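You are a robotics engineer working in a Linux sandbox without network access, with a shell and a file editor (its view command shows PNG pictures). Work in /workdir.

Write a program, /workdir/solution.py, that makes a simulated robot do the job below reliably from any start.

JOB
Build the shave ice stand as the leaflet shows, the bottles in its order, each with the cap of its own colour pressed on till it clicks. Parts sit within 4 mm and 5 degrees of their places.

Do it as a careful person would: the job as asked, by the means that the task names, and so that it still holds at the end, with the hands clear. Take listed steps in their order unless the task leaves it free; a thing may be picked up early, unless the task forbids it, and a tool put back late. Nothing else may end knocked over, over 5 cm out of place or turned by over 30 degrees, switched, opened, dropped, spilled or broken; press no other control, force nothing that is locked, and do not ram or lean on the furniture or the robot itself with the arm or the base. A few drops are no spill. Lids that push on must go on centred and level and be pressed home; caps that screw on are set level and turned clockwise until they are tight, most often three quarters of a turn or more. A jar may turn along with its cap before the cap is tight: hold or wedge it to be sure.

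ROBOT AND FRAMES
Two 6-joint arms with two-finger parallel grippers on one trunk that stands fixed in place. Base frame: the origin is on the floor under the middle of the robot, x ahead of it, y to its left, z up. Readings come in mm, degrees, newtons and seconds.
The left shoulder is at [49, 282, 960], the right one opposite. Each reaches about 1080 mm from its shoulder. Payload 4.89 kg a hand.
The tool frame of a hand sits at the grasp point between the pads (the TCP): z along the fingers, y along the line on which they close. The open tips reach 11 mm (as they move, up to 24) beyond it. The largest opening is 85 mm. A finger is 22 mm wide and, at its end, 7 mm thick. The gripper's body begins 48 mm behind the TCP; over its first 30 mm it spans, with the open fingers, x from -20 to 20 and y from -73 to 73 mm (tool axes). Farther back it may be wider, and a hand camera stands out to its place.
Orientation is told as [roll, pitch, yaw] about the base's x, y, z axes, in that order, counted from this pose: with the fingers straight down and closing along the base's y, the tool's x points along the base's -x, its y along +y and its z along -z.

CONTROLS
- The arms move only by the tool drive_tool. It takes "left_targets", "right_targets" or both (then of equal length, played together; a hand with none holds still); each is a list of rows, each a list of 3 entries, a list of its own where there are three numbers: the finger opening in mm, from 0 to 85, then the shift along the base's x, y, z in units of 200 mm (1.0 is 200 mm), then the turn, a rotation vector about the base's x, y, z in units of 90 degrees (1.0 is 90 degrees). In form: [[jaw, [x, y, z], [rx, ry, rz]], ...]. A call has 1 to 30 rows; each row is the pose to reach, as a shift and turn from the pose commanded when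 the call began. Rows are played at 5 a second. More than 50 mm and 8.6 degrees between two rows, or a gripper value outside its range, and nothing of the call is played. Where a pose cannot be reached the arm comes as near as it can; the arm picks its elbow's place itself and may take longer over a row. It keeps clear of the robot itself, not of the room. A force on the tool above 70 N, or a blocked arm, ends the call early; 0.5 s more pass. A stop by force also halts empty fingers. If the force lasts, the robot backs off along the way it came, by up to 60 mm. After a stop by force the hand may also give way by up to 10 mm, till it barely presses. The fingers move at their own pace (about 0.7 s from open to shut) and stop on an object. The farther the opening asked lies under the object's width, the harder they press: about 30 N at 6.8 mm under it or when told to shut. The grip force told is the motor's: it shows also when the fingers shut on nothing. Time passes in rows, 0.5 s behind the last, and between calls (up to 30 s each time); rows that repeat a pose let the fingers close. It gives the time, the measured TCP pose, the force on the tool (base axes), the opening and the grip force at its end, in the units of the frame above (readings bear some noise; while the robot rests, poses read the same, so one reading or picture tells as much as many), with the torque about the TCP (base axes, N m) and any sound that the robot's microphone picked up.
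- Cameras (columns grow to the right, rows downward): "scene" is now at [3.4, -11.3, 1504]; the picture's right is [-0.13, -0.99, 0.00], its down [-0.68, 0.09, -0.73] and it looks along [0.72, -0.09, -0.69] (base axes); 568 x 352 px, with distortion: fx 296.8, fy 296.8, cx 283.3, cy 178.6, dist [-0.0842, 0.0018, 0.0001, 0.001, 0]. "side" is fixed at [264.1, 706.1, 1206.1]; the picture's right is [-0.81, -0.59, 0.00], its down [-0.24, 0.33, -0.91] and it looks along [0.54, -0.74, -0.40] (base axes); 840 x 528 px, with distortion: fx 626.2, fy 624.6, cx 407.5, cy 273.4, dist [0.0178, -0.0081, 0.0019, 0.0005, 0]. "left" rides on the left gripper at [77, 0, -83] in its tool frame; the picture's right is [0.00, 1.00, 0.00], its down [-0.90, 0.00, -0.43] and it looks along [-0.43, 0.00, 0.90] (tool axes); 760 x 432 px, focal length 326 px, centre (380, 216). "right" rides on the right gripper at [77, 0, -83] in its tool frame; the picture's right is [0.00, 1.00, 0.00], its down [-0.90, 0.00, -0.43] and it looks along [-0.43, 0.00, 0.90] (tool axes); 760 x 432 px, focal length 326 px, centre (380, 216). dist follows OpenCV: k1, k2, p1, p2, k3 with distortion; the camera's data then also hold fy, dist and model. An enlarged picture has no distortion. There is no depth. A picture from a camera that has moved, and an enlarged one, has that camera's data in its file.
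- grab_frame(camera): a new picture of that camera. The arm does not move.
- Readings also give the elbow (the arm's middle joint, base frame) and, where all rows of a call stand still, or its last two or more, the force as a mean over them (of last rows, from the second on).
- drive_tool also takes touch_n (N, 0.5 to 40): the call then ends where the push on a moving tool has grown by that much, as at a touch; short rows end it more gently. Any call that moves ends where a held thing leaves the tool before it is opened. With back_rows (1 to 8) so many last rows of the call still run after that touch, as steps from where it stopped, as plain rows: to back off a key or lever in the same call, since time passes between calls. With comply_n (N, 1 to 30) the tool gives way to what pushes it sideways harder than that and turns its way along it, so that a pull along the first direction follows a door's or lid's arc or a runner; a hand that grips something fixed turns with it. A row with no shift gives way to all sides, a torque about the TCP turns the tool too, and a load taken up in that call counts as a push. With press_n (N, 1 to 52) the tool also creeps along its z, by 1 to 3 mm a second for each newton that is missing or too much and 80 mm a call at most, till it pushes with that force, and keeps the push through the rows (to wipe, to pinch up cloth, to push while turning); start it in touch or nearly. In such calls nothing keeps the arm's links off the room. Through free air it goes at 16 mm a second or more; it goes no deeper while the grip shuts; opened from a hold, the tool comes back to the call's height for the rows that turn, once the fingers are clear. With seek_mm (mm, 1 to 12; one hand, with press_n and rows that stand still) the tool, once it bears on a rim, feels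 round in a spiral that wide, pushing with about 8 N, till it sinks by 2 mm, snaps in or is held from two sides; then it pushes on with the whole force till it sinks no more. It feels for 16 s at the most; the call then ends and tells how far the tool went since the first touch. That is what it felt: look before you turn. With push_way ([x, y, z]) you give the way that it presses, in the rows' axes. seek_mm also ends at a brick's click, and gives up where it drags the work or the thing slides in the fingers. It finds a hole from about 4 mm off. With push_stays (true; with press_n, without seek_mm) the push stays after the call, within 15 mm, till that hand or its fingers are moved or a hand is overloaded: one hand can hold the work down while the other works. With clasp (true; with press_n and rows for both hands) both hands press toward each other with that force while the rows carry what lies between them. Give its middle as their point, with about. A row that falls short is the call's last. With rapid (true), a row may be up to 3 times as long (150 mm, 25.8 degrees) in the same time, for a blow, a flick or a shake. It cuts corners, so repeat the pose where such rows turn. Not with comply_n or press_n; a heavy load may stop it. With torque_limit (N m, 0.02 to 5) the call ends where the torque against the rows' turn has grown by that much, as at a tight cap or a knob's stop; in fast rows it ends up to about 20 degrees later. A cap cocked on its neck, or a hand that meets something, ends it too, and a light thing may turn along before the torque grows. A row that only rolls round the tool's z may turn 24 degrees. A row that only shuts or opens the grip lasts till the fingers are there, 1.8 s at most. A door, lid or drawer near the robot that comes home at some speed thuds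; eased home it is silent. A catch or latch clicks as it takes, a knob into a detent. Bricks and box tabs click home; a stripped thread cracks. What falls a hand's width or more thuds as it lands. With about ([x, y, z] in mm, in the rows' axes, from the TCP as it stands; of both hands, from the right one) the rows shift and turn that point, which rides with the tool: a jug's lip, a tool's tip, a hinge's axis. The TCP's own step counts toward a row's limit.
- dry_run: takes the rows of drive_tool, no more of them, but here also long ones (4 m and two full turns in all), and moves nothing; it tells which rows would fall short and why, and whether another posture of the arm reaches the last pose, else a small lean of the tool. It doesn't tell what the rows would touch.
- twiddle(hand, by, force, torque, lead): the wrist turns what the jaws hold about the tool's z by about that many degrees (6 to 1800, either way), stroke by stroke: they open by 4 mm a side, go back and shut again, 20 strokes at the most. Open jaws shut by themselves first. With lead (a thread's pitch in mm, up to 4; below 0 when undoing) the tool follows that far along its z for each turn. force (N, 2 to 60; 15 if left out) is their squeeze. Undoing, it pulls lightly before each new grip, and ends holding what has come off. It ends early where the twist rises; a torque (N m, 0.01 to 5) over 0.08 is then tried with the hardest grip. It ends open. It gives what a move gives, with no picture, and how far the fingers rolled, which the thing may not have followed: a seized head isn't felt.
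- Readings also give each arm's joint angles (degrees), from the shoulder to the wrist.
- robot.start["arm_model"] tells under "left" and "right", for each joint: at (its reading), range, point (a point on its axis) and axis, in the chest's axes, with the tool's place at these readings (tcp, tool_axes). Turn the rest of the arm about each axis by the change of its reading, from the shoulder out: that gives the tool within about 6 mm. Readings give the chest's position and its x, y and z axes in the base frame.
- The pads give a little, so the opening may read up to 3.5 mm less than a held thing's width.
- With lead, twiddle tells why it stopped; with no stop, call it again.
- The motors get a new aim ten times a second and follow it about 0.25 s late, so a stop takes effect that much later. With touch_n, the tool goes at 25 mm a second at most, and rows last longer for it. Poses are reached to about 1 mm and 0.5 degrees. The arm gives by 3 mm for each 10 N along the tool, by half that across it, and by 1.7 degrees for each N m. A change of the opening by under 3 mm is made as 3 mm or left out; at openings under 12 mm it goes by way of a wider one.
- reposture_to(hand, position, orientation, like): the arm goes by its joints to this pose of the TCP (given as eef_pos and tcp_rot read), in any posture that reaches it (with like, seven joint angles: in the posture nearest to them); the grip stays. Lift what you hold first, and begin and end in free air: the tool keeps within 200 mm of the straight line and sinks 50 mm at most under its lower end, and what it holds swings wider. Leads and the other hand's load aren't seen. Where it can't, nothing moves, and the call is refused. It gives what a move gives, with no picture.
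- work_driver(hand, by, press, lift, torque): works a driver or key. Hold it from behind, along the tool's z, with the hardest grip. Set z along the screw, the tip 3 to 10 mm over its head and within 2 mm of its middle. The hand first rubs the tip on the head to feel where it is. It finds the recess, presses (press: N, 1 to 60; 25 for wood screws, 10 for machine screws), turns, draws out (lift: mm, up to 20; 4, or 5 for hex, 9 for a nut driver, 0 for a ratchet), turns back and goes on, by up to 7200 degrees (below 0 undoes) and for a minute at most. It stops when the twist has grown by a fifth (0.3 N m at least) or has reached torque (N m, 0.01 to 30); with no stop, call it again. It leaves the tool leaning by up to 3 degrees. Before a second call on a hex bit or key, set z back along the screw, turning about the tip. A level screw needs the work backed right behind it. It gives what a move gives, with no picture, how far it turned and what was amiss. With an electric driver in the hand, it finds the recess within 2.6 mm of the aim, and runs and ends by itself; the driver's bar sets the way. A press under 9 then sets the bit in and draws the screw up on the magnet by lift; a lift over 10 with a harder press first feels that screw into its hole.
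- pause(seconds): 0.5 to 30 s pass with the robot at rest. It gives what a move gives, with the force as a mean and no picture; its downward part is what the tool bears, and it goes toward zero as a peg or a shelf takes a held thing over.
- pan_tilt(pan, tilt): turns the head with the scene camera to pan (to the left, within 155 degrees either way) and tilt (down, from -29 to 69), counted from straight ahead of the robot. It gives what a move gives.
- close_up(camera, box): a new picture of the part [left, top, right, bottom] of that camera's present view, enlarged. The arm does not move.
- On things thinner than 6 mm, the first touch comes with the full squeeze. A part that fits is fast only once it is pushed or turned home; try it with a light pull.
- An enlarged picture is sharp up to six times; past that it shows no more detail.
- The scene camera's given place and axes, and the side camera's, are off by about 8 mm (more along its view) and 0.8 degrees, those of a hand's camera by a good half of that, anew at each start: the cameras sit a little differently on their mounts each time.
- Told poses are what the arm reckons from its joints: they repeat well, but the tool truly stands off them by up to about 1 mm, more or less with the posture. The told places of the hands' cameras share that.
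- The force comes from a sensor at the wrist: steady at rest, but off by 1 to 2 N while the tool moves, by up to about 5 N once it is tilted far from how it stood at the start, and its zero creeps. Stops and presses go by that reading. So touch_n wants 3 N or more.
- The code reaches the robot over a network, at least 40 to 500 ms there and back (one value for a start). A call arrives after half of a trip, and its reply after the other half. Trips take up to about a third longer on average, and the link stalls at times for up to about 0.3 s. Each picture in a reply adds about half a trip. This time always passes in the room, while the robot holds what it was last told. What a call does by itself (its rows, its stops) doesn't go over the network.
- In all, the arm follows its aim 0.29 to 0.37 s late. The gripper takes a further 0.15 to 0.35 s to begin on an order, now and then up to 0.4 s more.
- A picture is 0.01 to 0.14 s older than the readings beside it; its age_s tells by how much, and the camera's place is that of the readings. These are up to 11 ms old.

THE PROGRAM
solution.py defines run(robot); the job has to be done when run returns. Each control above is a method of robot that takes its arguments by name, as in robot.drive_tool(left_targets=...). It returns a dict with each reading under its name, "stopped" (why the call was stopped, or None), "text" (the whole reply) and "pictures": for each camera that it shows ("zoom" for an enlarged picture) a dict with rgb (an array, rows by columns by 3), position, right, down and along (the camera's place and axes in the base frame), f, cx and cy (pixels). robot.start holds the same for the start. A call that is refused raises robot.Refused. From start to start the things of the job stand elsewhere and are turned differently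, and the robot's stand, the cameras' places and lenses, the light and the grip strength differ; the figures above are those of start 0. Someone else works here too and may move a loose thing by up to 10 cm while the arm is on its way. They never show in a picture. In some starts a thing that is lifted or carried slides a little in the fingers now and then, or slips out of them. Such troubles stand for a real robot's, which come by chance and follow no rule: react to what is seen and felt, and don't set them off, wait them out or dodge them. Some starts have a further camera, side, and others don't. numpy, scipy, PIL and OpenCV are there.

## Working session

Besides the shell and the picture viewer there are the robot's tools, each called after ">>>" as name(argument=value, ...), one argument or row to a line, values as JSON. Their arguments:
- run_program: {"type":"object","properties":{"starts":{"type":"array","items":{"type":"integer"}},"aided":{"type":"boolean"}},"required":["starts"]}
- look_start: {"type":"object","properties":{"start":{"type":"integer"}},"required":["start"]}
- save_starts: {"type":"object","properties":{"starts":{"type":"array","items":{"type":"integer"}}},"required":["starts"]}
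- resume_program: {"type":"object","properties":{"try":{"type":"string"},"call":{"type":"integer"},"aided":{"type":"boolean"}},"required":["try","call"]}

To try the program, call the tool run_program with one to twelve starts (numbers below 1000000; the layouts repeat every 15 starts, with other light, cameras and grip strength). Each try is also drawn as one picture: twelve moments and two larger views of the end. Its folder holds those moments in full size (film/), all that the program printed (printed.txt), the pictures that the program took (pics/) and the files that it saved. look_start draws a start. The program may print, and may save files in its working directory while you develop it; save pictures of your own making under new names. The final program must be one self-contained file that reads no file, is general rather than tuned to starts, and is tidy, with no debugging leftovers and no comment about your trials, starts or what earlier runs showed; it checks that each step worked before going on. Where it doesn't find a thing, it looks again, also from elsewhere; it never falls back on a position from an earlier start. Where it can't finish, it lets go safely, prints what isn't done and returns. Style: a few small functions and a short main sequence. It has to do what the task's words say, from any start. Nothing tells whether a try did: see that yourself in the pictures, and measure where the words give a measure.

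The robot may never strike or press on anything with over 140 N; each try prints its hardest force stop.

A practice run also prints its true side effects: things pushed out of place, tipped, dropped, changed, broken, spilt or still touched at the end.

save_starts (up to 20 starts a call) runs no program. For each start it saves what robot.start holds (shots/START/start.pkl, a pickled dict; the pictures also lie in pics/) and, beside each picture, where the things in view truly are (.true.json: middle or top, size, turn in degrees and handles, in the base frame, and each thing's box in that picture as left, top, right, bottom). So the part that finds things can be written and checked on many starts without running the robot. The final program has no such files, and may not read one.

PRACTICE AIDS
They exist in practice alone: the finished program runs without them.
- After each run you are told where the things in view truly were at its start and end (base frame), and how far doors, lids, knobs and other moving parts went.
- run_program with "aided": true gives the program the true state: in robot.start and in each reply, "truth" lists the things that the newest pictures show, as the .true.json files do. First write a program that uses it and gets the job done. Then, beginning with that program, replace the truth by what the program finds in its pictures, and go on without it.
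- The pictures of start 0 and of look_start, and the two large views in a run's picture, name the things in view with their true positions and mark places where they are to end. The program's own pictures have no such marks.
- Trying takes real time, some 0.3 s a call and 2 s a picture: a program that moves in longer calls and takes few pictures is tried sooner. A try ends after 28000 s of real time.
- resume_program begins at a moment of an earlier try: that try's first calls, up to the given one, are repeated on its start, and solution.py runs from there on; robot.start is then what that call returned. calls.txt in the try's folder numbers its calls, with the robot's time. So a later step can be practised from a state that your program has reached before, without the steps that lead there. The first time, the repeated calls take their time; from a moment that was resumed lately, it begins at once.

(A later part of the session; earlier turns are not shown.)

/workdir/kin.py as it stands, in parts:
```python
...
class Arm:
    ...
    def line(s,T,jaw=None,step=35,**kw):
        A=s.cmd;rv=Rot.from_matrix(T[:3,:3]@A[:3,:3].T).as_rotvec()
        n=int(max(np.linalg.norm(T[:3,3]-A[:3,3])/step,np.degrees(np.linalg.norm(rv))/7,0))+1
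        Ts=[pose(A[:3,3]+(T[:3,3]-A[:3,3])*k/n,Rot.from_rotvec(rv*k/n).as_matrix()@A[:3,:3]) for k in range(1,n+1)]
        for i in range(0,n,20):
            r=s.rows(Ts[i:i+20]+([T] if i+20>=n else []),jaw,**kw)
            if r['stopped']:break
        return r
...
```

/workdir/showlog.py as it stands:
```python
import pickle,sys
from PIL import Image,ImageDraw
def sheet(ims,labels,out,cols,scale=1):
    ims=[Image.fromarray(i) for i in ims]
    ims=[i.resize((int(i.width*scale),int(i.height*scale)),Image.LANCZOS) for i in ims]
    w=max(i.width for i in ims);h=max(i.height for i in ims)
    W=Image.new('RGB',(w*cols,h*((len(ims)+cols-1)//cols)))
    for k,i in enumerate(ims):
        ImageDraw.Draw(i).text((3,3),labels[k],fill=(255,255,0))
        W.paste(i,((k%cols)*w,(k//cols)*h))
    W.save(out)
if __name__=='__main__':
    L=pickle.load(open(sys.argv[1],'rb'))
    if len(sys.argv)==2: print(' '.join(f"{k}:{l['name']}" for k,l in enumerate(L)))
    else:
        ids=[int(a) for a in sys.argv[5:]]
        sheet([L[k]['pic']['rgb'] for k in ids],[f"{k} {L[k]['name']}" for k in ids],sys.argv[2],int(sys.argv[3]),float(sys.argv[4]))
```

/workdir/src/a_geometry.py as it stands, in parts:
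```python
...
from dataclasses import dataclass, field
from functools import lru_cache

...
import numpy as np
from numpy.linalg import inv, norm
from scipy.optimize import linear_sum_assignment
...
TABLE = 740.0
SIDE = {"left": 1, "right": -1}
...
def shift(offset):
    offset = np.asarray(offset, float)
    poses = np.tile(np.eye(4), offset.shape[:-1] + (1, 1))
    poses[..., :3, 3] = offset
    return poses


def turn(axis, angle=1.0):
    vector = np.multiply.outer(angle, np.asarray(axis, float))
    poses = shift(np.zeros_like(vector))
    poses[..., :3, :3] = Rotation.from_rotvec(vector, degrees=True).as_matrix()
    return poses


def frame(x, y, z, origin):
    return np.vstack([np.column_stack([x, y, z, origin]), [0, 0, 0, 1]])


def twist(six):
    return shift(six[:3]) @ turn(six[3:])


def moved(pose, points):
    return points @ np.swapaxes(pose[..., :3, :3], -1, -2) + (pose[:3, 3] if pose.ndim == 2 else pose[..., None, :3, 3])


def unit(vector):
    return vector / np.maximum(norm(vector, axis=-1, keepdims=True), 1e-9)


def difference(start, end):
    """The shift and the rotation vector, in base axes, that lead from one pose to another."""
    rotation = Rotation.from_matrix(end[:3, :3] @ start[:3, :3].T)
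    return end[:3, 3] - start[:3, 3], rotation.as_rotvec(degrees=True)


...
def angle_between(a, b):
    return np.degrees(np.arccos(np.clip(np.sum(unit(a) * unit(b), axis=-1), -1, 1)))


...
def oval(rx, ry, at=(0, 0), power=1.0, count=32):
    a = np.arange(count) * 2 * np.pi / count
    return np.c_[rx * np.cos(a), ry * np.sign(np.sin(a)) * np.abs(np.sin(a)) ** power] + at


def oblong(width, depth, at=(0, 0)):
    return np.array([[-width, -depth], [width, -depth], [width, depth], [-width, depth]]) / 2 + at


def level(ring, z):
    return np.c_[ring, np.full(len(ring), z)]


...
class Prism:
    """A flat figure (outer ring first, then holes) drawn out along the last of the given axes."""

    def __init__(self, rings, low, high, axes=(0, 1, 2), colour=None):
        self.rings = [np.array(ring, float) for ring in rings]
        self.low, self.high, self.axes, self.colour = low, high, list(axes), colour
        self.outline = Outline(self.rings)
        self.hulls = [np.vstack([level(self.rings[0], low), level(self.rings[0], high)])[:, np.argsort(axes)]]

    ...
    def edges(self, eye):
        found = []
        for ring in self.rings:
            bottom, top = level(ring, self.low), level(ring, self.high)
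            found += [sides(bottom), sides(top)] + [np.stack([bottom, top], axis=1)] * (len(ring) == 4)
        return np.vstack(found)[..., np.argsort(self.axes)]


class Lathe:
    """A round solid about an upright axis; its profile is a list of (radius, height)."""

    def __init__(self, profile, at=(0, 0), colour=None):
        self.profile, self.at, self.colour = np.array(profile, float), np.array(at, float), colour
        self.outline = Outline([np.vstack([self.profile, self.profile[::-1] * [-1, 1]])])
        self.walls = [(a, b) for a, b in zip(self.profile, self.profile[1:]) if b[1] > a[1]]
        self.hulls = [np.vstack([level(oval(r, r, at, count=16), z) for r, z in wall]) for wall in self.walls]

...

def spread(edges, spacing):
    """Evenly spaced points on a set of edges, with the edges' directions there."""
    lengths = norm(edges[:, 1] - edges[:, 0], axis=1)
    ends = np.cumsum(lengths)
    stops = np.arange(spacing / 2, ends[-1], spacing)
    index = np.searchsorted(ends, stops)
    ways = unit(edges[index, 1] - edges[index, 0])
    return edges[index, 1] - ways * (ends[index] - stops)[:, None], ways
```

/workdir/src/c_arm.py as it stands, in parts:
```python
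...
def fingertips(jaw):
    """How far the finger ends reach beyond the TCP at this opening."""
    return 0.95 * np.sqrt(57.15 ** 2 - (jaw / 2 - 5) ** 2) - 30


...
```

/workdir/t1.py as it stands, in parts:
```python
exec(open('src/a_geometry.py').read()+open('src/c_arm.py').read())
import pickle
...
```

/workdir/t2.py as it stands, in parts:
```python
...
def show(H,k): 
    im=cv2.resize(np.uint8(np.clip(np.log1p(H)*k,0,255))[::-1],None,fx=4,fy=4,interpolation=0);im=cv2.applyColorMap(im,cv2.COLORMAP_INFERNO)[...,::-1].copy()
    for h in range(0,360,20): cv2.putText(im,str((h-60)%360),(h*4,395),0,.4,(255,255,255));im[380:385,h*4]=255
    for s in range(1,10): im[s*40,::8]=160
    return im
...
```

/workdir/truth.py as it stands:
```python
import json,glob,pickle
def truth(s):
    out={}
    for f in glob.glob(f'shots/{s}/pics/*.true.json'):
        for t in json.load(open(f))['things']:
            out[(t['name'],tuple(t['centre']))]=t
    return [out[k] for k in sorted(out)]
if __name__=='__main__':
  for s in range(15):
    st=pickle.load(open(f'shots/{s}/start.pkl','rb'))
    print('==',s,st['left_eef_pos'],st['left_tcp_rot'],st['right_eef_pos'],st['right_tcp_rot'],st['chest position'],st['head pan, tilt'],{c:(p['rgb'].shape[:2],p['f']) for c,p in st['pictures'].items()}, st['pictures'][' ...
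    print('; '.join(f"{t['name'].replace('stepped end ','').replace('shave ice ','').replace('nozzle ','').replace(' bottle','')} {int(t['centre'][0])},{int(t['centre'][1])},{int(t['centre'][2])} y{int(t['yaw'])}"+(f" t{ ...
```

View /workdir/v/a.png

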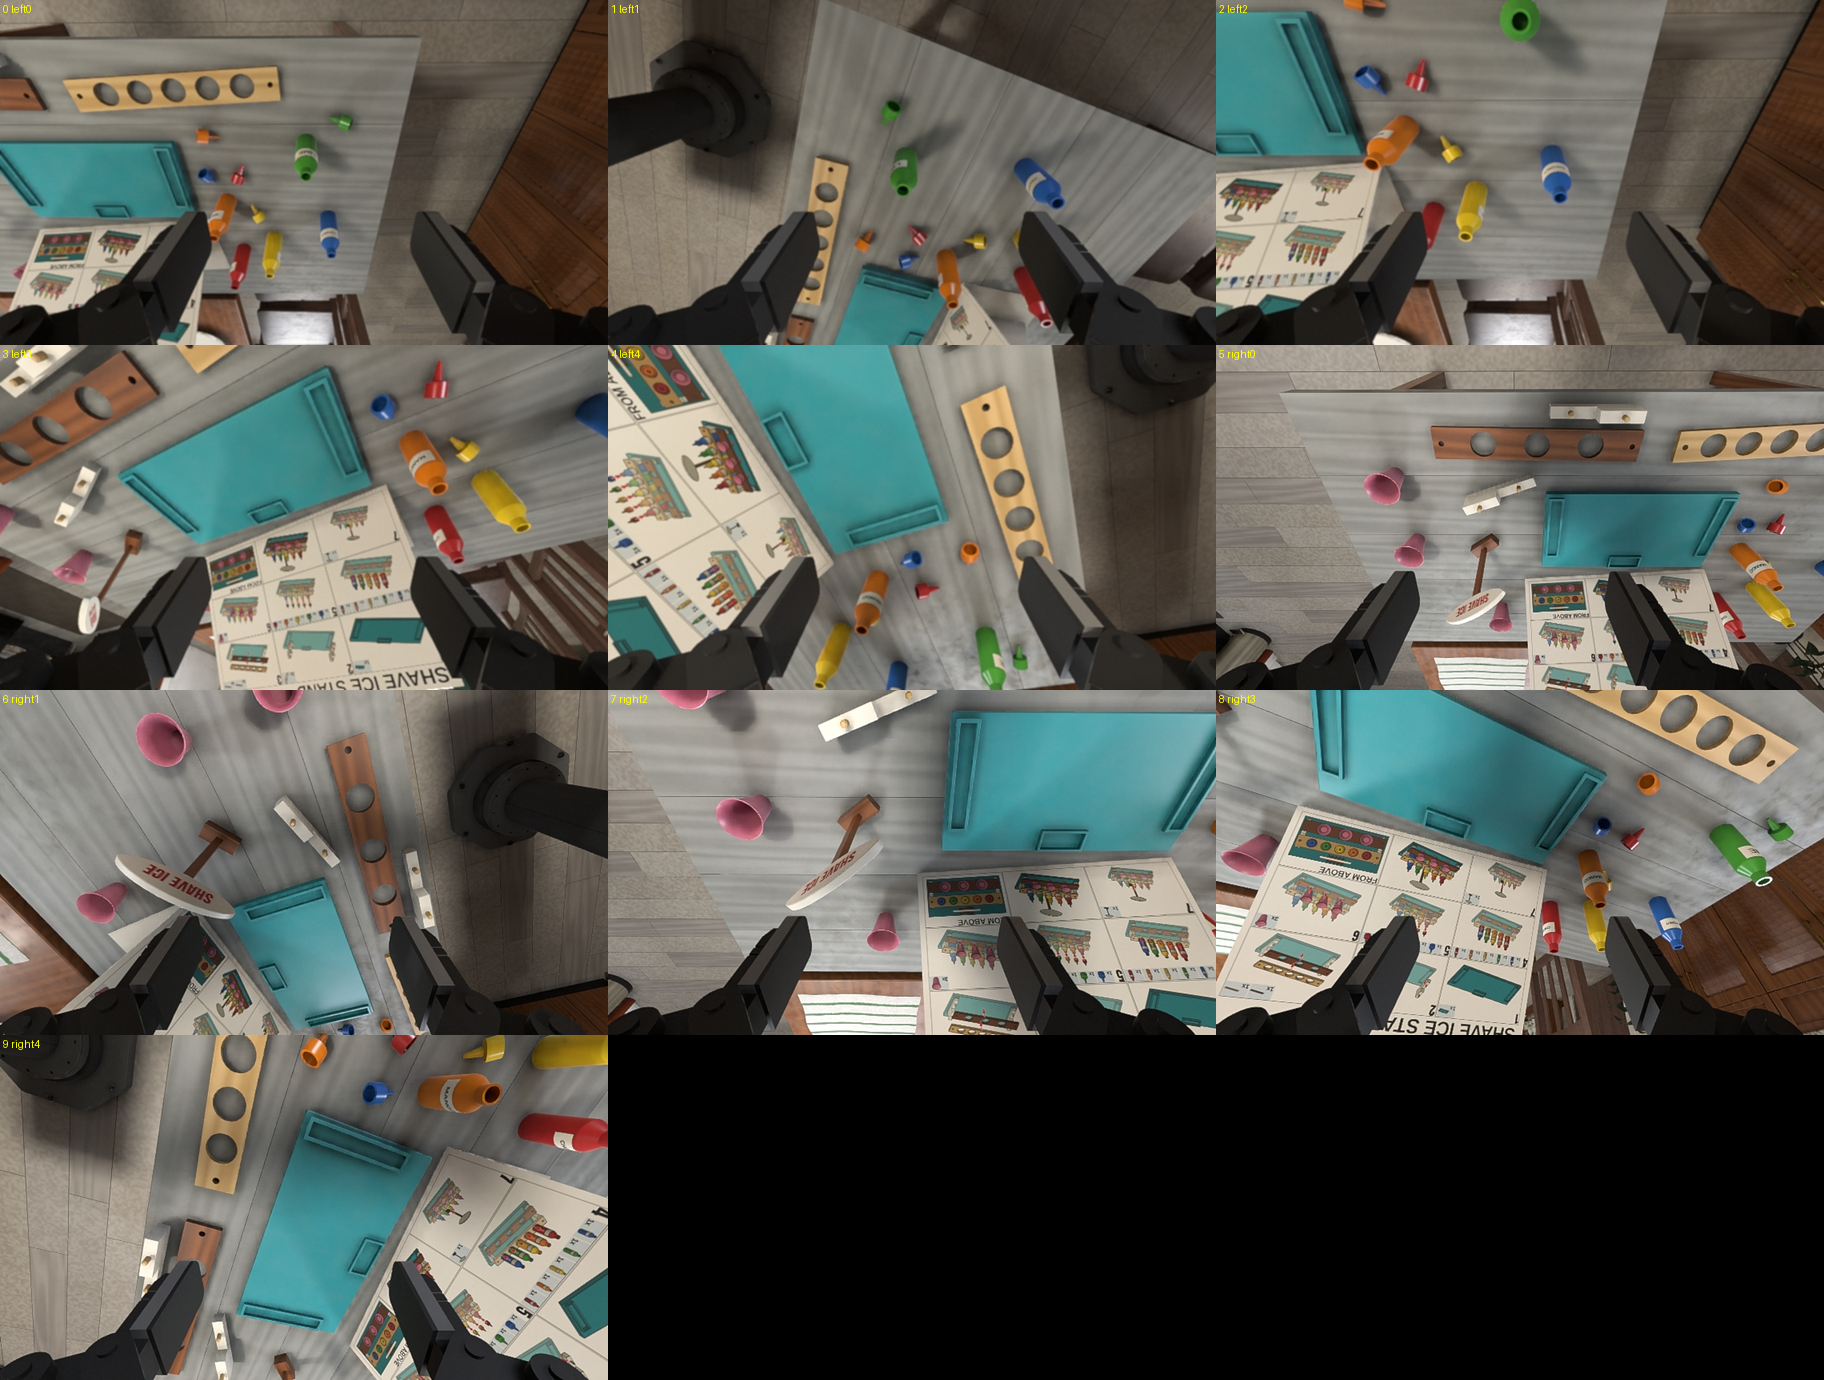

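```bash
cd /workdir && python - <<'E'
s=open('src/a_geometry.py').read()
s=s.replace("(len(ring) == 4)","(len(ring) < 8)")
s=s.replace("axes=(0, 1, 2), colour=None):","axes=(0, 1, 2)):").replace("self.low, self.high, self.axes, self.colour = low, high, list(axes), colour","self.low, self.high, self.axes = low, high, list(axes)")
s=s.replace("at=(0, 0), colour=None):","at=(0, 0)):").replace("self.profile, self.at, self.colour = np.array(profile, float), np.array(at, float), colour","self.profile, self.at = np.array(profile, float), np.array(at, float)")
s=s.replace('''def spread(edges, spacing):''','''class Shape:
    """Solids that make up one body; the first few of them bear its colour."""

    def __init__(self, solids, painted=None):
        self.solids, self.painted = solids, solids[:painted]
        self.corners = np.vstack([hull for solid in solids for hull in solid.hulls])
        self.low, self.high = self.corners.min(0), self.corners.max(0)
        self.middle, self.radius = (self.low + self.high) / 2, norm(self.high - self.low) / 2

    def distance(self, points, solids=None):
        return np.min([solid.distance(points) for solid in solids or self.solids], axis=0)

    def surface(self, solids, spacing):
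        grid = np.stack(np.meshgrid(*[np.arange(a - 0.3 * spacing, b + spacing, spacing)
                                      for a, b in zip(self.low, self.high)]), -1).reshape(-1, 3)
        grid = grid[abs(self.distance(grid, solids)) < spacing / 2]
        for _ in range(3):
            slope = [self.distance(grid + axis / 2, solids) - self.distance(grid - axis / 2, solids) for axis in (X, Y, Z)]
            grid = grid - unit(np.transpose(slope)) * self.distance(grid, solids)[:, None]
        return grid[abs(self.distance(grid)) < 0.4]

    @cached_property
    def skin(self):
        return self.surface(self.painted, min(self.radius / 8, 9))

    @cached_property
    def cloud(self):
        return np.vstack([self.surface(self.solids, max(self.radius / 14, 7)), self.corners[::2]])

    def edges(self, eye, spacing):
        return spread(np.vstack([solid.edges(eye) for solid in self.solids]), spacing)

    def hides(self, points, eye):
        """Which of the points this body hides from the eye; all in the body's own frame."""
        rays = unit(eye - points) + 1e-9
        walls = np.sort([(self.low - points) / rays, (self.high - points) / rays], axis=0)
        along, end = np.maximum(walls[0].max(1), 1.0), np.minimum(walls[1].min(1), norm(eye - points, axis=1))
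        hidden, live = np.zeros(len(points), bool), np.flatnonzero(along < end)
        while len(live):
            gap = self.distance(points[live] + rays[live] * along[live, None])
            hidden[live] = gap < -0.3
            along[live] += np.maximum(gap, 0.7 + along[live] / 40)
            live = live[~hidden[live] & (along[live] < end[live])]
        return hidden


def spread(edges, spacing):''').replace("from functools import lru_cache","from functools import cached_property, lru_cache")
open('src/a_geometry.py','w').write(s)
E
cat > src/b_parts.py <<'E'


# ---------------------------------------------------------------- the parts
# A part's origin is the middle of its underside; x runs to the right and y to the back of the stand.

PLATE_TOP, LOW_STEP, HIGH_STEP, RAIL_THICKNESS, NECK_TOP, CAP_DEPTH = 15.0, 19.0, 44.0, 10.0, 110.3, 12.8
SOCKET_X, SOCKET_Y, PEG_Y, SIGN_Y, BOTTLE_PITCH, CUP_PITCH = 160.0, -15.0, 37.1, 75.0, 57.0, 90.0


class Kind(Shape):
    """A sort of part: its shape, how it can lie, and how often it repeats about its upright axis."""

    def __init__(self, name, solids, painted=None, spins=1, lies=(), falls=()):
        super().__init__(solids, painted)
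        self.name, self.spins = name, spins
        self.rests = [self.resting(pose) for pose in lies or [np.eye(4)]]
        self.falls = [self.resting(pose) for pose in falls]

    def resting(self, pose):
        return shift(-Z * moved(pose, self.corners)[:, 2].min()) @ pose


def socket(outer, inner, at, top):
    return Prism([oblong(*outer, at), oblong(*inner, at)], PLATE_TOP, top)


def peg(y, z):
    return Lathe([(0, z), (4, z), (4, z + 12.6), (2.2, z + 14.6), (0, z + 14.6)], (0, y))


def rail(name, holes, pitch, radius):
    rings = [oval(radius, radius, ((k - holes // 2) * pitch, 0), count=48) for k in range(holes)]
    rings += [oval(4.85, 4.85, (x, 0)) for x in (-SOCKET_X, SOCKET_X)]
    return Kind(name, [Prism([oblong(348, 54)] + rings, 0, RAIL_THICKNESS)], spins=2)


BASE = Kind("base", [Prism([oblong(360, 190)], 3, PLATE_TOP), socket((69.4, 35.6), (61.6, 27.6), (0, SIGN_Y), 25)]
            + [socket((28, 146.5), (19.6, 137.8), (x, SOCKET_Y), 22.5) for x in (-SOCKET_X, SOCKET_X)])
BLOCK = Kind("end block", [Prism([[(-68, 0), (68, 0), (68, HIGH_STEP), (2, HIGH_STEP), (2, LOW_STEP), (-68, LOW_STEP)]],
                                 -9, 9, (1, 2, 0)), peg(PEG_Y, HIGH_STEP), peg(-PEG_Y, LOW_STEP)],
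             painted=1, falls=turn(Y, [-90, 90]))
BOTTLE_RAIL = rail("five-hole rail", 5, BOTTLE_PITCH, 20.3)
CUP_RAIL = rail("three-hole rail", 3, CUP_PITCH, 21.8)
BOTTLE = Kind("bottle", [Lathe([(0, 0), (19, 0), (19, 81), (9.5, 97.4), (9.5, NECK_TOP), (7.4, NECK_TOP), (7.4, 80), (0, 80)])],
              spins=24, falls=turn(X, [90]))
CAP = Kind("cap", [Lathe([(0, CAP_DEPTH), (10, CAP_DEPTH), (10, 0), (13, 0), (13, 16.9), (5, 16.9), (2.2, 40), (0, 40)])],
           spins=24, lies=list(turn(X, [114, 0])))
CUP = Kind("cup", [Lathe([(0, 0), (15.1, 0), (22.5, 41), (28.8, 58.7), (27.8, 58.7), (20.5, 41), (13.6, 2), (0, 2)])],
           spins=24, falls=turn(X, [77, 180]))
SIGN = Kind("sign", [Prism([oblong(60, 25.6)], 0, 19.3), Prism([oblong(11.8, 7.3)], 19.3, 144),
                     Prism([oval(65, 21, (0, 165), 1.24, 48)], -3.7, 3.7, (0, 2, 1))],
            painted=2, spins=2, falls=turn(X, [-93, 93]))


@dataclass(eq=False)
class Part:
    """One thing on the table. Its seat is given in the frame of its host, the part that takes it."""
    kind: Shape
    colour: str = ""
    pose: np.ndarray = None
    host: "Part" = None
    seat: np.ndarray = None
    done: bool = False

    def __str__(self):
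        return f"{self.colour} {self.kind.name}"

    @property
    def middle(self):
        return moved(self.pose, self.kind.middle)

    def hides(self, points, eye):
        back = inv(self.pose)
        return self.kind.hides(moved(back, points), moved(back, eye))
E
cat >> src/c_arm.py <<'E'


@lru_cache(maxsize=None)
def finger_shape(jaw):
    """The fingers and their links as the hand's camera sees them, in the tool frame."""
    pad, tip = jaw / 2, fingertips(jaw) + 1
    finger = np.array([(pad, tip), (pad + 8, tip), (pad + 15, tip - 6), (pad + 15, tip - 40), (pad, tip - 40)])
    link = np.array([(pad, tip - 36), (pad + 16, tip - 34), (pad + 36, tip - 44), (pad + 36, -70), (0, -70), (0, -46)])
    return Shape([Prism([ring * (side, 1)], -half, half, (1, 2, 0)) for ring, half in ((finger, 12), (link, 21)) for side in (-1, 1)])
E
cat > src/d_vision.py <<'E'


# ---------------------------------------------------------------- pictures

COLOURS = {  # hue, half the range of hues, least and most saturation
    "red": (0, 10, 0.58, 1.1), "orange": (26, 10, 0.68, 1.1), "yellow": (49, 9, 0.6, 1.1), "green": (108, 28, 0.35, 1.1),
    "blue": (218, 14, 0.45, 1.1), "teal": (187, 15, 0.22, 1.1), "pink": (343, 17, 0.22, 0.64),
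    "brown": (15, 12, 0.22, 0.72), "tan": (35, 8, 0.26, 0.68), "white": (0, 360, -1, 0.24)}
CONTRASTS = np.float32([[0.33, 0.6, 0.3], [0.33, -0.6, 0.3], [0.33, 0, -0.6]])
WORK_AREA = np.array([[520, -800], [1220, 620]])
ON_A_SURFACE = np.array([20, 20, 0.2, 0.05, 0.05, 20])


def ramp(value, width):
    return np.clip(value / width + 0.5, 0, 1)


def in_work_area(points):
    return ((points[..., :2] > WORK_AREA[0]) & (points[..., :2] < WORK_AREA[1])).all(-1)


@dataclass(eq=False)
class Camera:
    """What is learnt about a hand's camera: how it truly sits on its mount, and its white balance."""
    pose: np.ndarray = field(default_factory=lambda: np.eye(4))
    gains: np.ndarray = None


class Picture:
    def __init__(self, data, camera, tool, jaw):
        self.told = frame(data["right"], data["down"], data["along"], data["position"])
        self.camera, self.fingers = camera, Part(finger_shape(round(jaw)), pose=tool)
        self.rgb, self.f = np.float32(data["rgb"]), data["f"]
        self.centre, self.size = np.array([data["cx"], data["cy"]]) - 0.5, np.array(self.rgb.shape[1::-1])
        if camera.gains is None:
            camera.gains = self.balance()
        self.hsv = cv2.cvtColor(cv2.GaussianBlur(self.rgb, (0, 0), 0.8) * camera.gains, cv2.COLOR_RGB2HSV)
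        self.blurred, self.tints = {}, {}

    @property
    def pose(self):
        return self.told @ self.camera.pose

    @property
    def eye(self):
        return self.pose[:3, 3]

    def balance(self):
        """Colour gains that make the table neutral."""
        pixels = np.argwhere(np.ones(self.size // 8)) * 8
        colours = self.rgb[pixels[:, 1], pixels[:, 0]][in_work_area(self.spot(pixels, TABLE))]
        grey = np.median(colours[(np.ptp(colours, axis=1) < 0.2 * colours.max(1)) & (colours.max(1) > 70)], axis=0)
        return grey.mean() / grey

    def project(self, points):
        local = moved(inv(self.pose), points)
        return local[..., :2] / np.maximum(local[..., 2:], 1) * self.f + self.centre

    def spot(self, pixels, height):
        """The points at this height that the pixels show."""
        rays = level((pixels - self.centre) / self.f, 1) @ self.pose[:3, :3].T
        return self.eye + rays * (height - self.eye[2]) / np.minimum(rays[:, 2:], -1e-6)

    def grain(self, point):
        """Millimetres to a pixel at this point."""
        return np.maximum((point - self.eye) @ self.pose[:3, 2], 1) / self.f

    def across(self, points, ways):
        """Unit normals, in the picture, of edges through the points."""
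        return unit(self.project(points + ways) - self.project(points))[..., ::-1] * [1, -1]

    def shows(self, points, scenery):
        pixels = self.project(points)
        seen = ((pixels > 2) & (pixels < self.size - 3)).all(1)
        for part in [self.fingers] + scenery:
            if seen.any():
                seen[seen] = ~part.hides(points[seen], self.eye)
        return seen

    def tint(self, colour):
        """How well each pixel fits a colour, from 0 to 1."""
        if colour not in self.tints:
            (hue, hues, least, most), (h, s, v) = COLOURS[colour], cv2.split(self.hsv)
            fits = ramp(hues - abs((h - hue + 180) % 360 - 180), 6) * ramp(s - least, 0.12) * ramp(most - s, 0.12)
            if colour == "white":
                around = cv2.resize(cv2.medianBlur(np.uint8(v[::8, ::8].clip(0, 255)), 17), self.size)
                fits *= ramp(v / (around + 1.0) - 1.17, 0.16)
            self.tints[colour] = fits * ramp(v - 22, 12)
        return self.tints[colour]

    def contrast(self, blur):
        if blur not in self.blurred:
            self.blurred[blur] = cv2.GaussianBlur(self.rgb @ CONTRASTS, (0, 0), 0.7 * blur)
        return self.blurred[blur]

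    def crossings(self, pixels, normals, step):
        """Where edges cross the normals through the pixels: offsets in pixels, and strengths."""
        offsets, beside = np.arange(-12, 13) * step, np.arange(-2, 3) * step
        grid = (pixels[:, None, None] + normals[:, None, None] * offsets[:, None, None]
                + (normals[:, ::-1] * [1, -1])[:, None, None] * beside[:, None])
        profile = cv2.remap(self.contrast(step), np.float32(grid).reshape(len(pixels), -1, 2), None, cv2.INTER_LINEAR,
                            borderMode=cv2.BORDER_REPLICATE).reshape(len(pixels), 25, 5, 3).mean(2)
        slope = norm(profile[:, 2:] - profile[:, :-2], axis=2)
        before, here, after = slope[:, :-2], slope[:, 1:-1], slope[:, 2:]
        peak = (here > before) & (here >= after)
        where = offsets[2:-2] + peak * step * (before - after) / np.where(peak, 2 * (before - 2 * here + after), 1)
        return where, peak * here ** 2 / (here ** 2 + 36) * np.sqrt(here / 30)

    def outline(self, part, scenery):
        """Points on the edges of a part that this picture should show, with their normals."""
        spacing = max(3 * self.grain(part.middle), part.kind.radius / 60)
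        points, ways = part.kind.edges(moved(inv(part.pose), self.eye), min(spacing, part.kind.radius / 4))
        points, ways = moved(part.pose, points), ways @ part.pose[:3, :3].T
        seen = self.shows(points, [part] + [other for other in scenery if other is not part])
        return points[seen], self.across(points[seen], ways[seen])


# ---------------------------------------------------------------- fitting models to pictures

def edge_terms(picture, points, normals, reach):
    """For model edge points: the way in which a move shows, and the picture's edges near them (mm)."""
    pixels, grain = picture.project(points), picture.grain(points)
    step = int(np.clip(np.ceil(reach / np.median(grain) / 10), 1, 4))
    where, strength = picture.crossings(pixels, normals, step)
    ways = np.c_[normals, -np.sum(normals * (pixels - picture.centre), 1) / picture.f] @ picture.pose[:3, :3].T
    return ways, where * grain[:, None], strength, np.maximum(reach / 2.5, 0.8 * grain)


def levers(points, ways, pivot):
    """How far the points go along their ways for each mm and degree of a twist about the pivot."""
    return np.c_[ways @ pivot[:3, :3], np.radians(np.cross(points - pivot[:3, 3], ways)) @ pivot[:3, :3]]


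def fit(doubts, pictures, scenery, reaches):
    """Moves parts, and cameras on their mounts, till the models' edges lie on those in the pictures.

    The doubts tell by how much each may be off: three shifts and three turns, for a part in base axes
    about its middle. The reaches tell how far to look for an edge, round after round.
    """
    slots = {thing: slice(6 * k, 6 * k + 6) for k, thing in enumerate(doubts)}
    stiffness, total = np.concatenate(list(doubts.values())) ** -2.0, np.zeros(6 * len(doubts))
    for reach in reaches:
        terms = []
        for part, picture in itertools.product([thing for thing in doubts if isinstance(thing, Part)], pictures):
            points, normals = picture.outline(part, scenery)
            if len(points) > 5:
                ways, *found = edge_terms(picture, points, normals, reach)
                slopes = np.zeros((len(points), len(total)))
                slopes[:, slots[part]] = levers(points, ways, shift(part.middle))
                if picture.camera in slots:
                    slopes[:, slots[picture.camera]] = -levers(points, ways, picture.pose)
                terms.append([slopes, *found])
        if not terms:
            return
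        slopes, offsets, strengths, widths = (np.concatenate(column) for column in zip(*terms))
        change = np.zeros(len(total))
        for narrowing in np.linspace(1, 0.6, 12):
            pull = strengths * np.exp(-0.5 * ((offsets - (slopes @ change)[:, None]) / (narrowing * widths[:, None])) ** 2)
            weights = 0.2 / (pull.sum(1) + 0.15) / (narrowing * widths) ** 2
            change = np.linalg.solve((slopes.T * weights * pull.sum(1)) @ slopes + np.diag(stiffness),
                                     slopes.T @ (weights * np.sum(pull * offsets, 1)) - stiffness * total)
        total += change
        for thing, slot in slots.items():
            about = shift(thing.middle) if isinstance(thing, Part) else thing.pose
            thing.pose = about @ twist(change[slot]) @ inv(about) @ thing.pose


def likeness(part, pictures, scenery):
    """The shares of a part's edges and of its colour that the pictures bear out, where they should show."""
    edges, tints = [], []
    for picture in pictures:
        points, normals = picture.outline(part, scenery)
        skin = moved(part.pose, part.kind.skin[::len(part.kind.skin) // 300 + 1])
        skin = skin[picture.shows(skin, [part] + [other for other in scenery if other is not part])]
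        if len(points) > 12 and len(skin) > 8:
            _, offsets, strengths, widths = edge_terms(picture, points, normals, 1.5)
            edges += list(np.max(np.minimum(3 * strengths, 1) * (abs(offsets) < 1.5 * widths[:, None]), axis=1))
            tints += list(picture.tint(part.colour)[tuple(np.int32(picture.project(skin) + 0.5).T[::-1])])
    return (np.mean(edges), np.mean(tints)) if edges else (0.0, 0.0)


# ---------------------------------------------------------------- searching pictures for a part

def evenly(points, count):
    return points[np.linspace(0, len(points) - 1, count).astype(int)]


@lru_cache(maxsize=None)
def stencils(kind, rest, elevation):
    """A kind turned all round on one of its rests, as an eye over the x axis sees it: poses, edges, skin."""
    pose = (kind.rests + kind.falls)[rest]
    spins = kind.spins if abs(pose[2, 2]) > 0.99 else 1
    middle = moved(pose, kind.skin.mean(0))
    poses = turn(Z, np.arange(0, 360 / spins, 360 if spins > 2 else 5)) @ shift(-middle) @ pose
    eye, found = moved(turn(Y, -elevation), 420 * X), []
    for pose in poses:
        local = moved(inv(pose), eye)
        points, ways = kind.edges(local, kind.radius / 12)
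        skin = evenly(kind.skin, 150)
        hidden = kind.hides(np.vstack([points, skin]), local)
        seen, skin = ~hidden[:len(points)], skin[~hidden[len(points):]] if not hidden[len(points):].all() else skin
        found.append((moved(pose, evenly(points[seen], 90)), evenly(ways[seen], 90) @ pose[:3, :3].T, moved(pose, evenly(skin, 40))))
    return poses, *(np.array(column) for column in zip(*found))


def evidence(picture, colour, pixel, scale, half):
    """A scaled cut-out about a pixel: eight maps of edges by direction, and one of the colour."""
    warp = np.c_[scale * np.eye(2), pixel - scale * half]
    cut = lambda image, border: cv2.warpAffine(image, warp, (2 * half + 1,) * 2, flags=cv2.WARP_INVERSE_MAP | cv2.INTER_LINEAR,
                                               borderMode=border)
    down, right = np.gradient(cut(picture.contrast(max(round(scale), 1)), cv2.BORDER_REPLICATE), axis=(0, 1))
    power = np.array([np.sum((right * np.cos(a) + down * np.sin(a)) ** 2, -1) for a in np.arange(8) * np.pi / 8])
    edges = (power / (power.max(0) + 1e-6)) ** 4 * power / (power + 40)
    return np.float32([*edges, cut(picture.tint(colour), cv2.BORDER_CONSTANT)])


def best_match(part, rest, picture, seed):
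    """The score and pose of the stencil that fits best about a seed point."""
    ray, scale, half, play = picture.eye - seed, max(part.kind.radius / picture.grain(seed) / 26, 0.7), 70, 14
    poses, points, ways, skin = stencils(part.kind, rest, round(90 - angle_between(ray, Z), -1))
    place, pixel = shift(seed) @ turn(Z, np.degrees(np.arctan2(ray[1], ray[0]))), picture.project(seed)
    normals = picture.across(moved(place, points), ways @ place[:3, :3].T)
    layers = np.c_[np.int32(np.round(np.arctan2(normals[..., 1], normals[..., 0]) * 8 / np.pi)) % 8, np.full(skin.shape[:2], 8)]
    cells = (picture.project(moved(place, np.concatenate([points, skin], 1))) - pixel) / scale + half - play
    cells = np.int32(np.clip(cells + 0.5, 0, 2 * (half - play)))
    windows = sliding_window_view(evidence(picture, part.colour, pixel, scale, half), (2 * play + 1,) * 2, (1, 2))
    samples = windows[layers, cells[..., 1], cells[..., 0]]
    scores = samples[:, :90].mean(1) * np.sqrt(samples[:, 90:].mean(1))
    k, row, column = np.unravel_index(scores.argmax(), scores.shape)
    spot = picture.spot(pixel + scale * (np.array([[column, row]]) - play), seed[2])[0]
    return scores.max(), shift(spot - seed) @ place @ poses[k]


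def blobs(part, picture, scenery):
    """Middles of the patches in the part's colour that no known thing accounts for, with their areas."""
    mask = np.uint8(picture.tint(part.colour) > 0.5)
    for other in scenery:
        if other.colour == part.colour or other.kind.name == "leaflet" or part.colour == "white" and other.kind is not BASE:
            for hull in (hull for solid in other.kind.solids for hull in solid.hulls):
                pixels = picture.project(moved(other.pose, hull)).clip(-5000, 5000)
                cv2.fillConvexPoly(mask, cv2.convexHull(np.int32(pixels + 0.5)), 0)
    gap = np.ones((5, 5), np.uint8)
    mask = cv2.morphologyEx(cv2.morphologyEx(mask, cv2.MORPH_OPEN, gap[:3, :3]), cv2.MORPH_CLOSE, gap)
    _, _, stats, middles = cv2.connectedComponentsWithStats(mask)
    return middles[1:], stats[1:, cv2.CC_STAT_AREA]


def guesses(part, pictures, scenery, rests, floor=TABLE):
    """Likely poses of a part, the best first."""
    found = []
    for picture in pictures:
        middles, areas = blobs(part, picture, scenery)
        for rest in rests:
            seeds = picture.spot(middles, floor + moved((part.kind.rests + part.kind.falls)[rest], part.kind.skin.mean(0))[2])
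            sizes = np.sqrt(areas) * picture.grain(seeds) / part.kind.radius
            likely = np.flatnonzero(in_work_area(seeds) & (sizes > 0.15) & (sizes < 3))
            for k in likely[np.argsort(-sizes[likely])][:4]:
                found.append(best_match(part, rest, picture, seeds[k]))
    return [pose for _, pose in sorted(found, key=lambda match: -match[0])]
E
sed -i 's/^from numpy.linalg import inv, norm/from numpy.lib.stride_tricks import sliding_window_view\nfrom numpy.linalg import inv, norm/' src/a_geometry.py
cat > lib.py <<'E'
import glob,pickle,time,sys
for f in sorted(glob.glob('/workdir/src/[a-x]_*.py')): exec(compile(open(f).read(),f,'exec'))
from showlog import sheet
from truth import truth
np.set_printoptions(precision=2,suppress=True,linewidth=200)
def load(s):
    L=pickle.load(open(glob.glob(f'/workdir/runs/00[56]_start{s+15}/log.pkl')[0],'rb'))
    cams={h:Camera() for h in SIDE}
    return [Picture(l['pic'],cams[l['hand']],l['tool'],l['width']) for l in L],cams
def draw(pics,parts,out,cols=3,scale=.8,crop=None):
    ims=[]
    for p in pics:
        im=np.uint8(p.rgb);z=1
        if crop:
            c=p.project(crop[0]);w=crop[1]/p.grain(crop[0]);z=190/w
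            im=cv2.warpAffine(im,np.c_[np.eye(2)*z,190-c*z],(380,380),flags=cv2.INTER_CUBIC)
        for part in parts:
            for q in p.project(p.outline(part,parts)[0]):
                if crop:q=(q-c)*z+190
                cv2.circle(im,tuple(np.int32(q*16)),12,(255,0,255) if part.colour not in('pink','red') else (0,255,0),-1,cv2.LINE_AA,4)
        ims.append(im)
    sheet(ims,[str(k) for k in range(len(ims))],out,cols,scale)
def yaw(T): return np.degrees(np.arctan2(T[1,0],T[0,0]))
def six(T): return np.r_[difference(np.eye(4),T)]
E
cat > t3.py <<'E'
from lib import *
for s in (0,2,9):
    pics,cams=load(s);print(s,[c.gains for c in cams.values()])
    for kind,col in((BASE,'teal'),(BOTTLE_RAIL,'tan'),(CUP_RAIL,'brown')):
        t=time.time();g=guesses(Part(kind,col),pics,[],[0]);print(kind.name,round(time.time()-t,1),[(*T[:2,3].round().astype(int).tolist(),round(yaw(T))) for T in g[:7]])
E
python t3.py
```

```text
0 [array([0.96, 0.98, 1.07], dtype=float32), array([0.96, 0.99, 1.05], dtype=float32)]
base 1.5 [(874, -87, -90), (866, -100, -89), (866, -103, -88), (870, -110, -88), (870, -115, 90), (872, -104, 90), (869, -99, 90)]
five-hole rail 0.4 [(671, 114, -87), (686, 116, -87), (680, 115, -87), (669, 52, 96), (672, 46, 93), (683, 101, 96), (1103, -254, -58)]
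three-hole rail 0.7 [(687, -303, -90), (682, -296, 89), (678, -296, -94), (684, -292, 91), (1303, -382, -77), (682, -92, -88), (695, -51, 86)]
2 [array([0.94, 0.98, 1.09], dtype=float32), array([0.97, 0.99, 1.04], dtype=float32)]
base 0.3 [(858, -28, 92), (866, -30, 94), (857, -36, 95), (851, -22, 100), (860, -28, 91), (846, -32, 90), (860, -33, 92)]
five-hole rail 0.2 [(699, 138, -84), (689, 138, -87), (692, 79, 98), (688, 119, 88), (692, 76, 91), (698, 82, -88), (645, 9, 148)]
three-hole rail 0.3 [(680, -235, -85), (690, -234, -91), (674, -315, 91), (687, -211, -91), (691, -32, -95), (687, -137, -96), (667, -158, 80)]
9 [array([0.97, 0.99, 1.04], dtype=float32), array([1.  , 0.98, 1.02], dtype=float32)]
base 0.3 [(863, -100, 92), (866, -99, -93), (858, -74, 87), (866, -86, 88), (871, -86, -92), (861, -87, 88), (853, -87, 89)]
five-hole rail 0.2 [(664, 146, -89), (656, 155, -88), (661, 152, -89), (655, 129, 89), (662, 96, 91), (655, 122, 97), (652, 50, 91)]
three-hole rail 0.4 [(694, -251, -95), (699, -240, -93), (689, -246, 82), (707, -227, -94), (1086, -549, -64), (716, -73, 88), (944, 481, -104)]
```

```bash
cd /workdir && cat >> src/d_vision.py <<'E'


def alike(kind, a, b, within):
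    """Whether two poses put a body in nearly the same space."""
    return abs(kind.distance(moved(inv(a) @ b, evenly(kind.cloud, 60)))).max() < within


def belief(part, pictures, scenery):
    """From 0 to 1: how well the pictures bear out that the part is where it is thought to be."""
    edges, tint = likeness(part, pictures, scenery)
    return edges * min(tint / (0.3 if part.colour == "white" else 0.6), 1)


def find(part, pictures, scenery, rests, floor=TABLE):
    """Sets the part to the best pose that the pictures offer, and returns the belief in it."""
    best, tried = (0.0, None), []
    for guess in guesses(part, pictures, scenery, rests, floor):
        if len(tried) >= (2 if best[0] > SURE else 5):
            break
        if any(alike(part.kind, guess, other, part.kind.radius / 10) for other in tried):
            continue
        tried.append(guess)
        centre = shift(moved(guess, part.kind.middle))
        for angle in (0, 180) if part.kind in (BASE, BLOCK) else (0,):
            part.pose = centre @ turn(Z, angle) @ inv(centre) @ guess
            fit({part: ON_A_SURFACE}, pictures, scenery, np.geomspace(3 + part.kind.radius / 16, 1.5, 4))
            best = max(best, (belief(part, pictures, scenery), part.pose), key=lambda match: match[0])
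    part.pose = best[1]
    return best[0]
E
sed -i 's/^ON_A_SURFACE = .*/&\nON_A_MOUNT = np.array([5, 5, 7, 0.6, 0.6, 0.6])\nSURE = 0.55/' src/d_vision.py
cat > t3.py <<'E'
from lib import *
out={}
for s in map(int,sys.argv[1:]):
    pics,cams=load(s);t=time.time()
    marks=[Part(BASE,'teal'),Part(BOTTLE_RAIL,'tan'),Part(CUP_RAIL,'brown')]
    for reaches in ((16,12,8,5,3),(4,2.5,1.5,1,1)):
        b=[find(p,pics,[],[0]) for p in marks]
        fit({**dict.fromkeys(marks,ON_A_SURFACE),**dict.fromkeys(cams.values(),ON_A_MOUNT)},pics,marks,reaches)
    tr={t['name']:t for t in truth(s)}
    print(s,round(time.time()-t),np.array(b),*[np.r_[p.pose[:2,3]-tr[n]['centre'][:2],(yaw(p.pose)-tr[n]['yaw']+90)%(360/p.kind.spins)-90].round(1) for p,n in zip(marks,('stand base','five-hole rail','three-hole rail'))],*[six(c.pose).round(1) for c in cams.values()])
    pickle.dump(([p.pose for p in marks],[c.pose for c in cams.values()]),open(f'v/cal{s}.pkl','wb'))
E
export OMP_NUM_THREADS=1 OPENBLAS_NUM_THREADS=1; python t3.py 0 1 2 3 4 5 6 7 > v/o1 & python t3.py 8 9 10 11 12 13 14 > v/o2; wait; cat v/o1 v/o2
```

```text
0 19 [0.85 0.88 0.94] [ 0.   0.3 -0. ] [-0.3  0.3  0.2] [-0.2 -0.1 -0. ] [-2.   5.3  9.3  0.2 -0.6  0.2] [ 3.1 -3.3  2.7  0.3 -0.2 -0.1]
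1 12 [0.84 0.89 0.94] [-1.2  0.  -0. ] [-1.1  0.1  0.4] [-1.4 -0.1  0.5] [-1.5 -1.   0.4 -0.2 -0.5  0.2] [ 1.  -3.1 -1.9 -0.  -0.  -0.3]
2 12 [0.86 0.92 0.97] [ 0.6  0.4 -0.1] [ 0.5  0.5 -0.4] [0.6 0.3 0.1] [ 0.3 -6.9 -9.3 -0.1 -0.5  0.1] [-5.1 -0.8  5.8  0.3  0.4 -0.2]
3 12 [0.84 0.88 0.92] [ 0.1 -0.7  0. ] [-0.2 -0.4 -0.2] [-0.8 -1.1 -0.4] [-1.5  1.2 11.5  0.3 -0.3  0.3] [-0.7 -0.7 -9.  -0.2  0.3 -0. ]
4 15 [0.86 0.91 0.95] [ 1.8 -0.7  0.2] [ 1.6 -0.1 -0.1] [ 1.5 -0.9  0.1] [ 4.7 -1.2  3.3  0.3  0.4 -0.6] [-1.4 -4.  -5.4 -0.3  0.3  0.2]
5 11 [0.85 0.91 0.92] [-0.2  0.2 -0. ] [-0.9  0.7 -0.2] [-0.7 -0.  -0.1] [-0.1 -2.5  7.7 -0.3  0.1 -0.3] [ 4.7  1.6  3.6  0.3  0.2 -0.2]
6 15 [0.86 0.83 0.92] [ 1.4  0.4 -0.4] [0.9 0.2 0.4] [0.9 0.5 0.3] [0.6 2.9 8.4 0.1 0.5 0.4] [-0.5  5.   4.  -0.1 -0.  -0.4]
7 11 [0.89 0.9  0.97] [ 0.6 -0.4  0.2] [-0.1 -0.2 -0. ] [ 0.2 -0.1  0. ] [ 1.4  1.8 -5.1  0.  -0.1  0.4] [-4.1 -1.9 -0.8 -0.1  0.4 -0.4]
8 16 [0.87 0.72 0.95] [ 0.6  0.4 -0.4] [-0.2  0.5 -0.1] [ 0.4  0.2 -0.2] [-1.9  1.  -7.7 -0.2  0.   0.4] [-4.2 -0.9  1.1  0.2  0.5 -0.3]
9 15 [0.85 0.9  0.95] [-0.1 -0.6  0.1] [-0.8 -0.5  0.3] [-0.4 -0.4  0.4] [-0.1 -2.9  4.1  0.   0.2 -0.3] [ 0.1 -1.5 -4.1 -0.2 -0.5  0.6]
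10 16 [0.84 0.88 0.98] [-0.6  0.1 -0.2] [-0.4  0.1  0. ] [-0.6 -0.8  0.3] [ 0.7  0.6 -1.5 -0.   0.2 -0.5] [-5.7 -4.4  2.1  0.5  0.   0.1]
11 11 [0.87 0.88 0.96] [ 0.1 -0.5 -0. ] [-0.2 -0.4  0.5] [ 0.   0.3 -0.3] [-2.1  2.2  0.3  0.2 -0.1  0. ] [-1.1 -6.4 -1.7 -0.1 -0.5 -0.1]
12 12 [0.89 0.93 0.95] [ 0.2 -0.1  0. ] [-0.2 -0.2  0.2] [ 0.7  0.3 -0.3] [-2.4 -4.8  3.2  0.3 -0.1 -0.3] [-2.6 -0.7  1.5  0.2  0.1  0.3]
13 16 [0.83 0.92 0.94] [ 0.5 -0.2 -0.4] [ 0.3 -0.7  0.2] [-0.6 -0.8 -0.2] [-0.9  1.8  1.5 -0.   0.2 -0. ] [ 3.3 -7.3  2.6  0.1 -0.6  0. ]
14 12 [0.84 0.9  0.96] [-0.5  0.8 -0. ] [-0.4  0.1 -0.3] [-0.4 -0.3 -0.2] [-1.3  2.2 -3.  -0.3 -0.1  0. ] [-2.3  2.2 -5.5  0.4  0.4  0.2]
```

```bash
cd /workdir && cat >> lib.py <<'E'
def calibrated(s):
    pics,cams=load(s);P,C=pickle.load(open(f'/workdir/v/cal{s}.pkl','rb'))
    for c,T in zip(cams.values(),C):c.pose=T
    return pics,cams,[Part(k,c,T) for (k,c),T in zip(((BASE,'teal'),(BOTTLE_RAIL,'tan'),(CUP_RAIL,'brown')),P)]
E
cat > t4.py <<'E'
from lib import *
from scipy.optimize import minimize
pics,cams,marks=calibrated(0)
def plane(x): return shift([x[0],-100,740])@turn(Z,-90+x[1])@turn(X,-x[2])
def rect(p,T,res=2.,u=(-230,230),v=(-20,340)):
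    U,V=np.meshgrid(np.arange(u[0],u[1],res),np.arange(v[1],v[0],-res));P=moved(T,np.stack([U,0*U,V],-1).reshape(-1,3))
    uv=np.float32(p.project(P)).reshape(*U.shape,2);return cv2.remap(p.rgb,uv,None,cv2.INTER_CUBIC),P
use=[pics[k] for k in (3,8,7,4)]
masks=[p.shows(rect(p,plane([980,0,30]),2,(-170,170),(10,260))[1],[]) for p in use]
def cost(x,b):
    ims=[]
    for p in use:
        g=rect(p,plane(x),2,(-170,170),(10,260))[0].mean(2);ims.append((cv2.GaussianBlur(g,(0,0),b)-cv2.GaussianBlur(g,(0,0),4*b)).ravel())
    return -sum(np.corrcoef(ims[i][masks[i]&masks[j]],ims[j][masks[i]&masks[j]])[0,1] for i in range(4) for j in range(i) if (masks[i]&masks[j]).sum()>500)
x=[980,0,30]
for b in (4,2,.8):
    r=minimize(cost,x,(b,),method='Nelder-Mead',options=dict(initial_simplex=np.vstack([x,x+np.eye(3)*b]),xatol=.05));x=r.x;print(x,r.fun)
ims=[]
for k in (8,3):
    im=np.uint8(rect(pics[k],plane(x),.5)[0].clip(0,255))
    for u in range(-220,230,20): cv2.line(im,(int((u+230)*2),0),(int((u+230)*2),12),(0,255,0));cv2.putText(im,str(u),(int((u+230)*2)-10,24),0,.33,(0,255,0))
    for v in range(0,340,20): cv2.line(im,(0,int((340-v)*2)),(12,int((340-v)*2)),(0,255,0));cv2.putText(im,str(v),(14,int((340-v)*2)+4),0,.33,(0,255,0))
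    ims.append(im)
sheet(ims,['a','b'],'v/a.png',2)
E
python t4.py
```

```text
[976.87   6.71  37.76] -5.239994368946196
[985.33   5.11  32.93] -5.2579325134781385
[990.71   4.84  30.46] -5.2072221662712055
```

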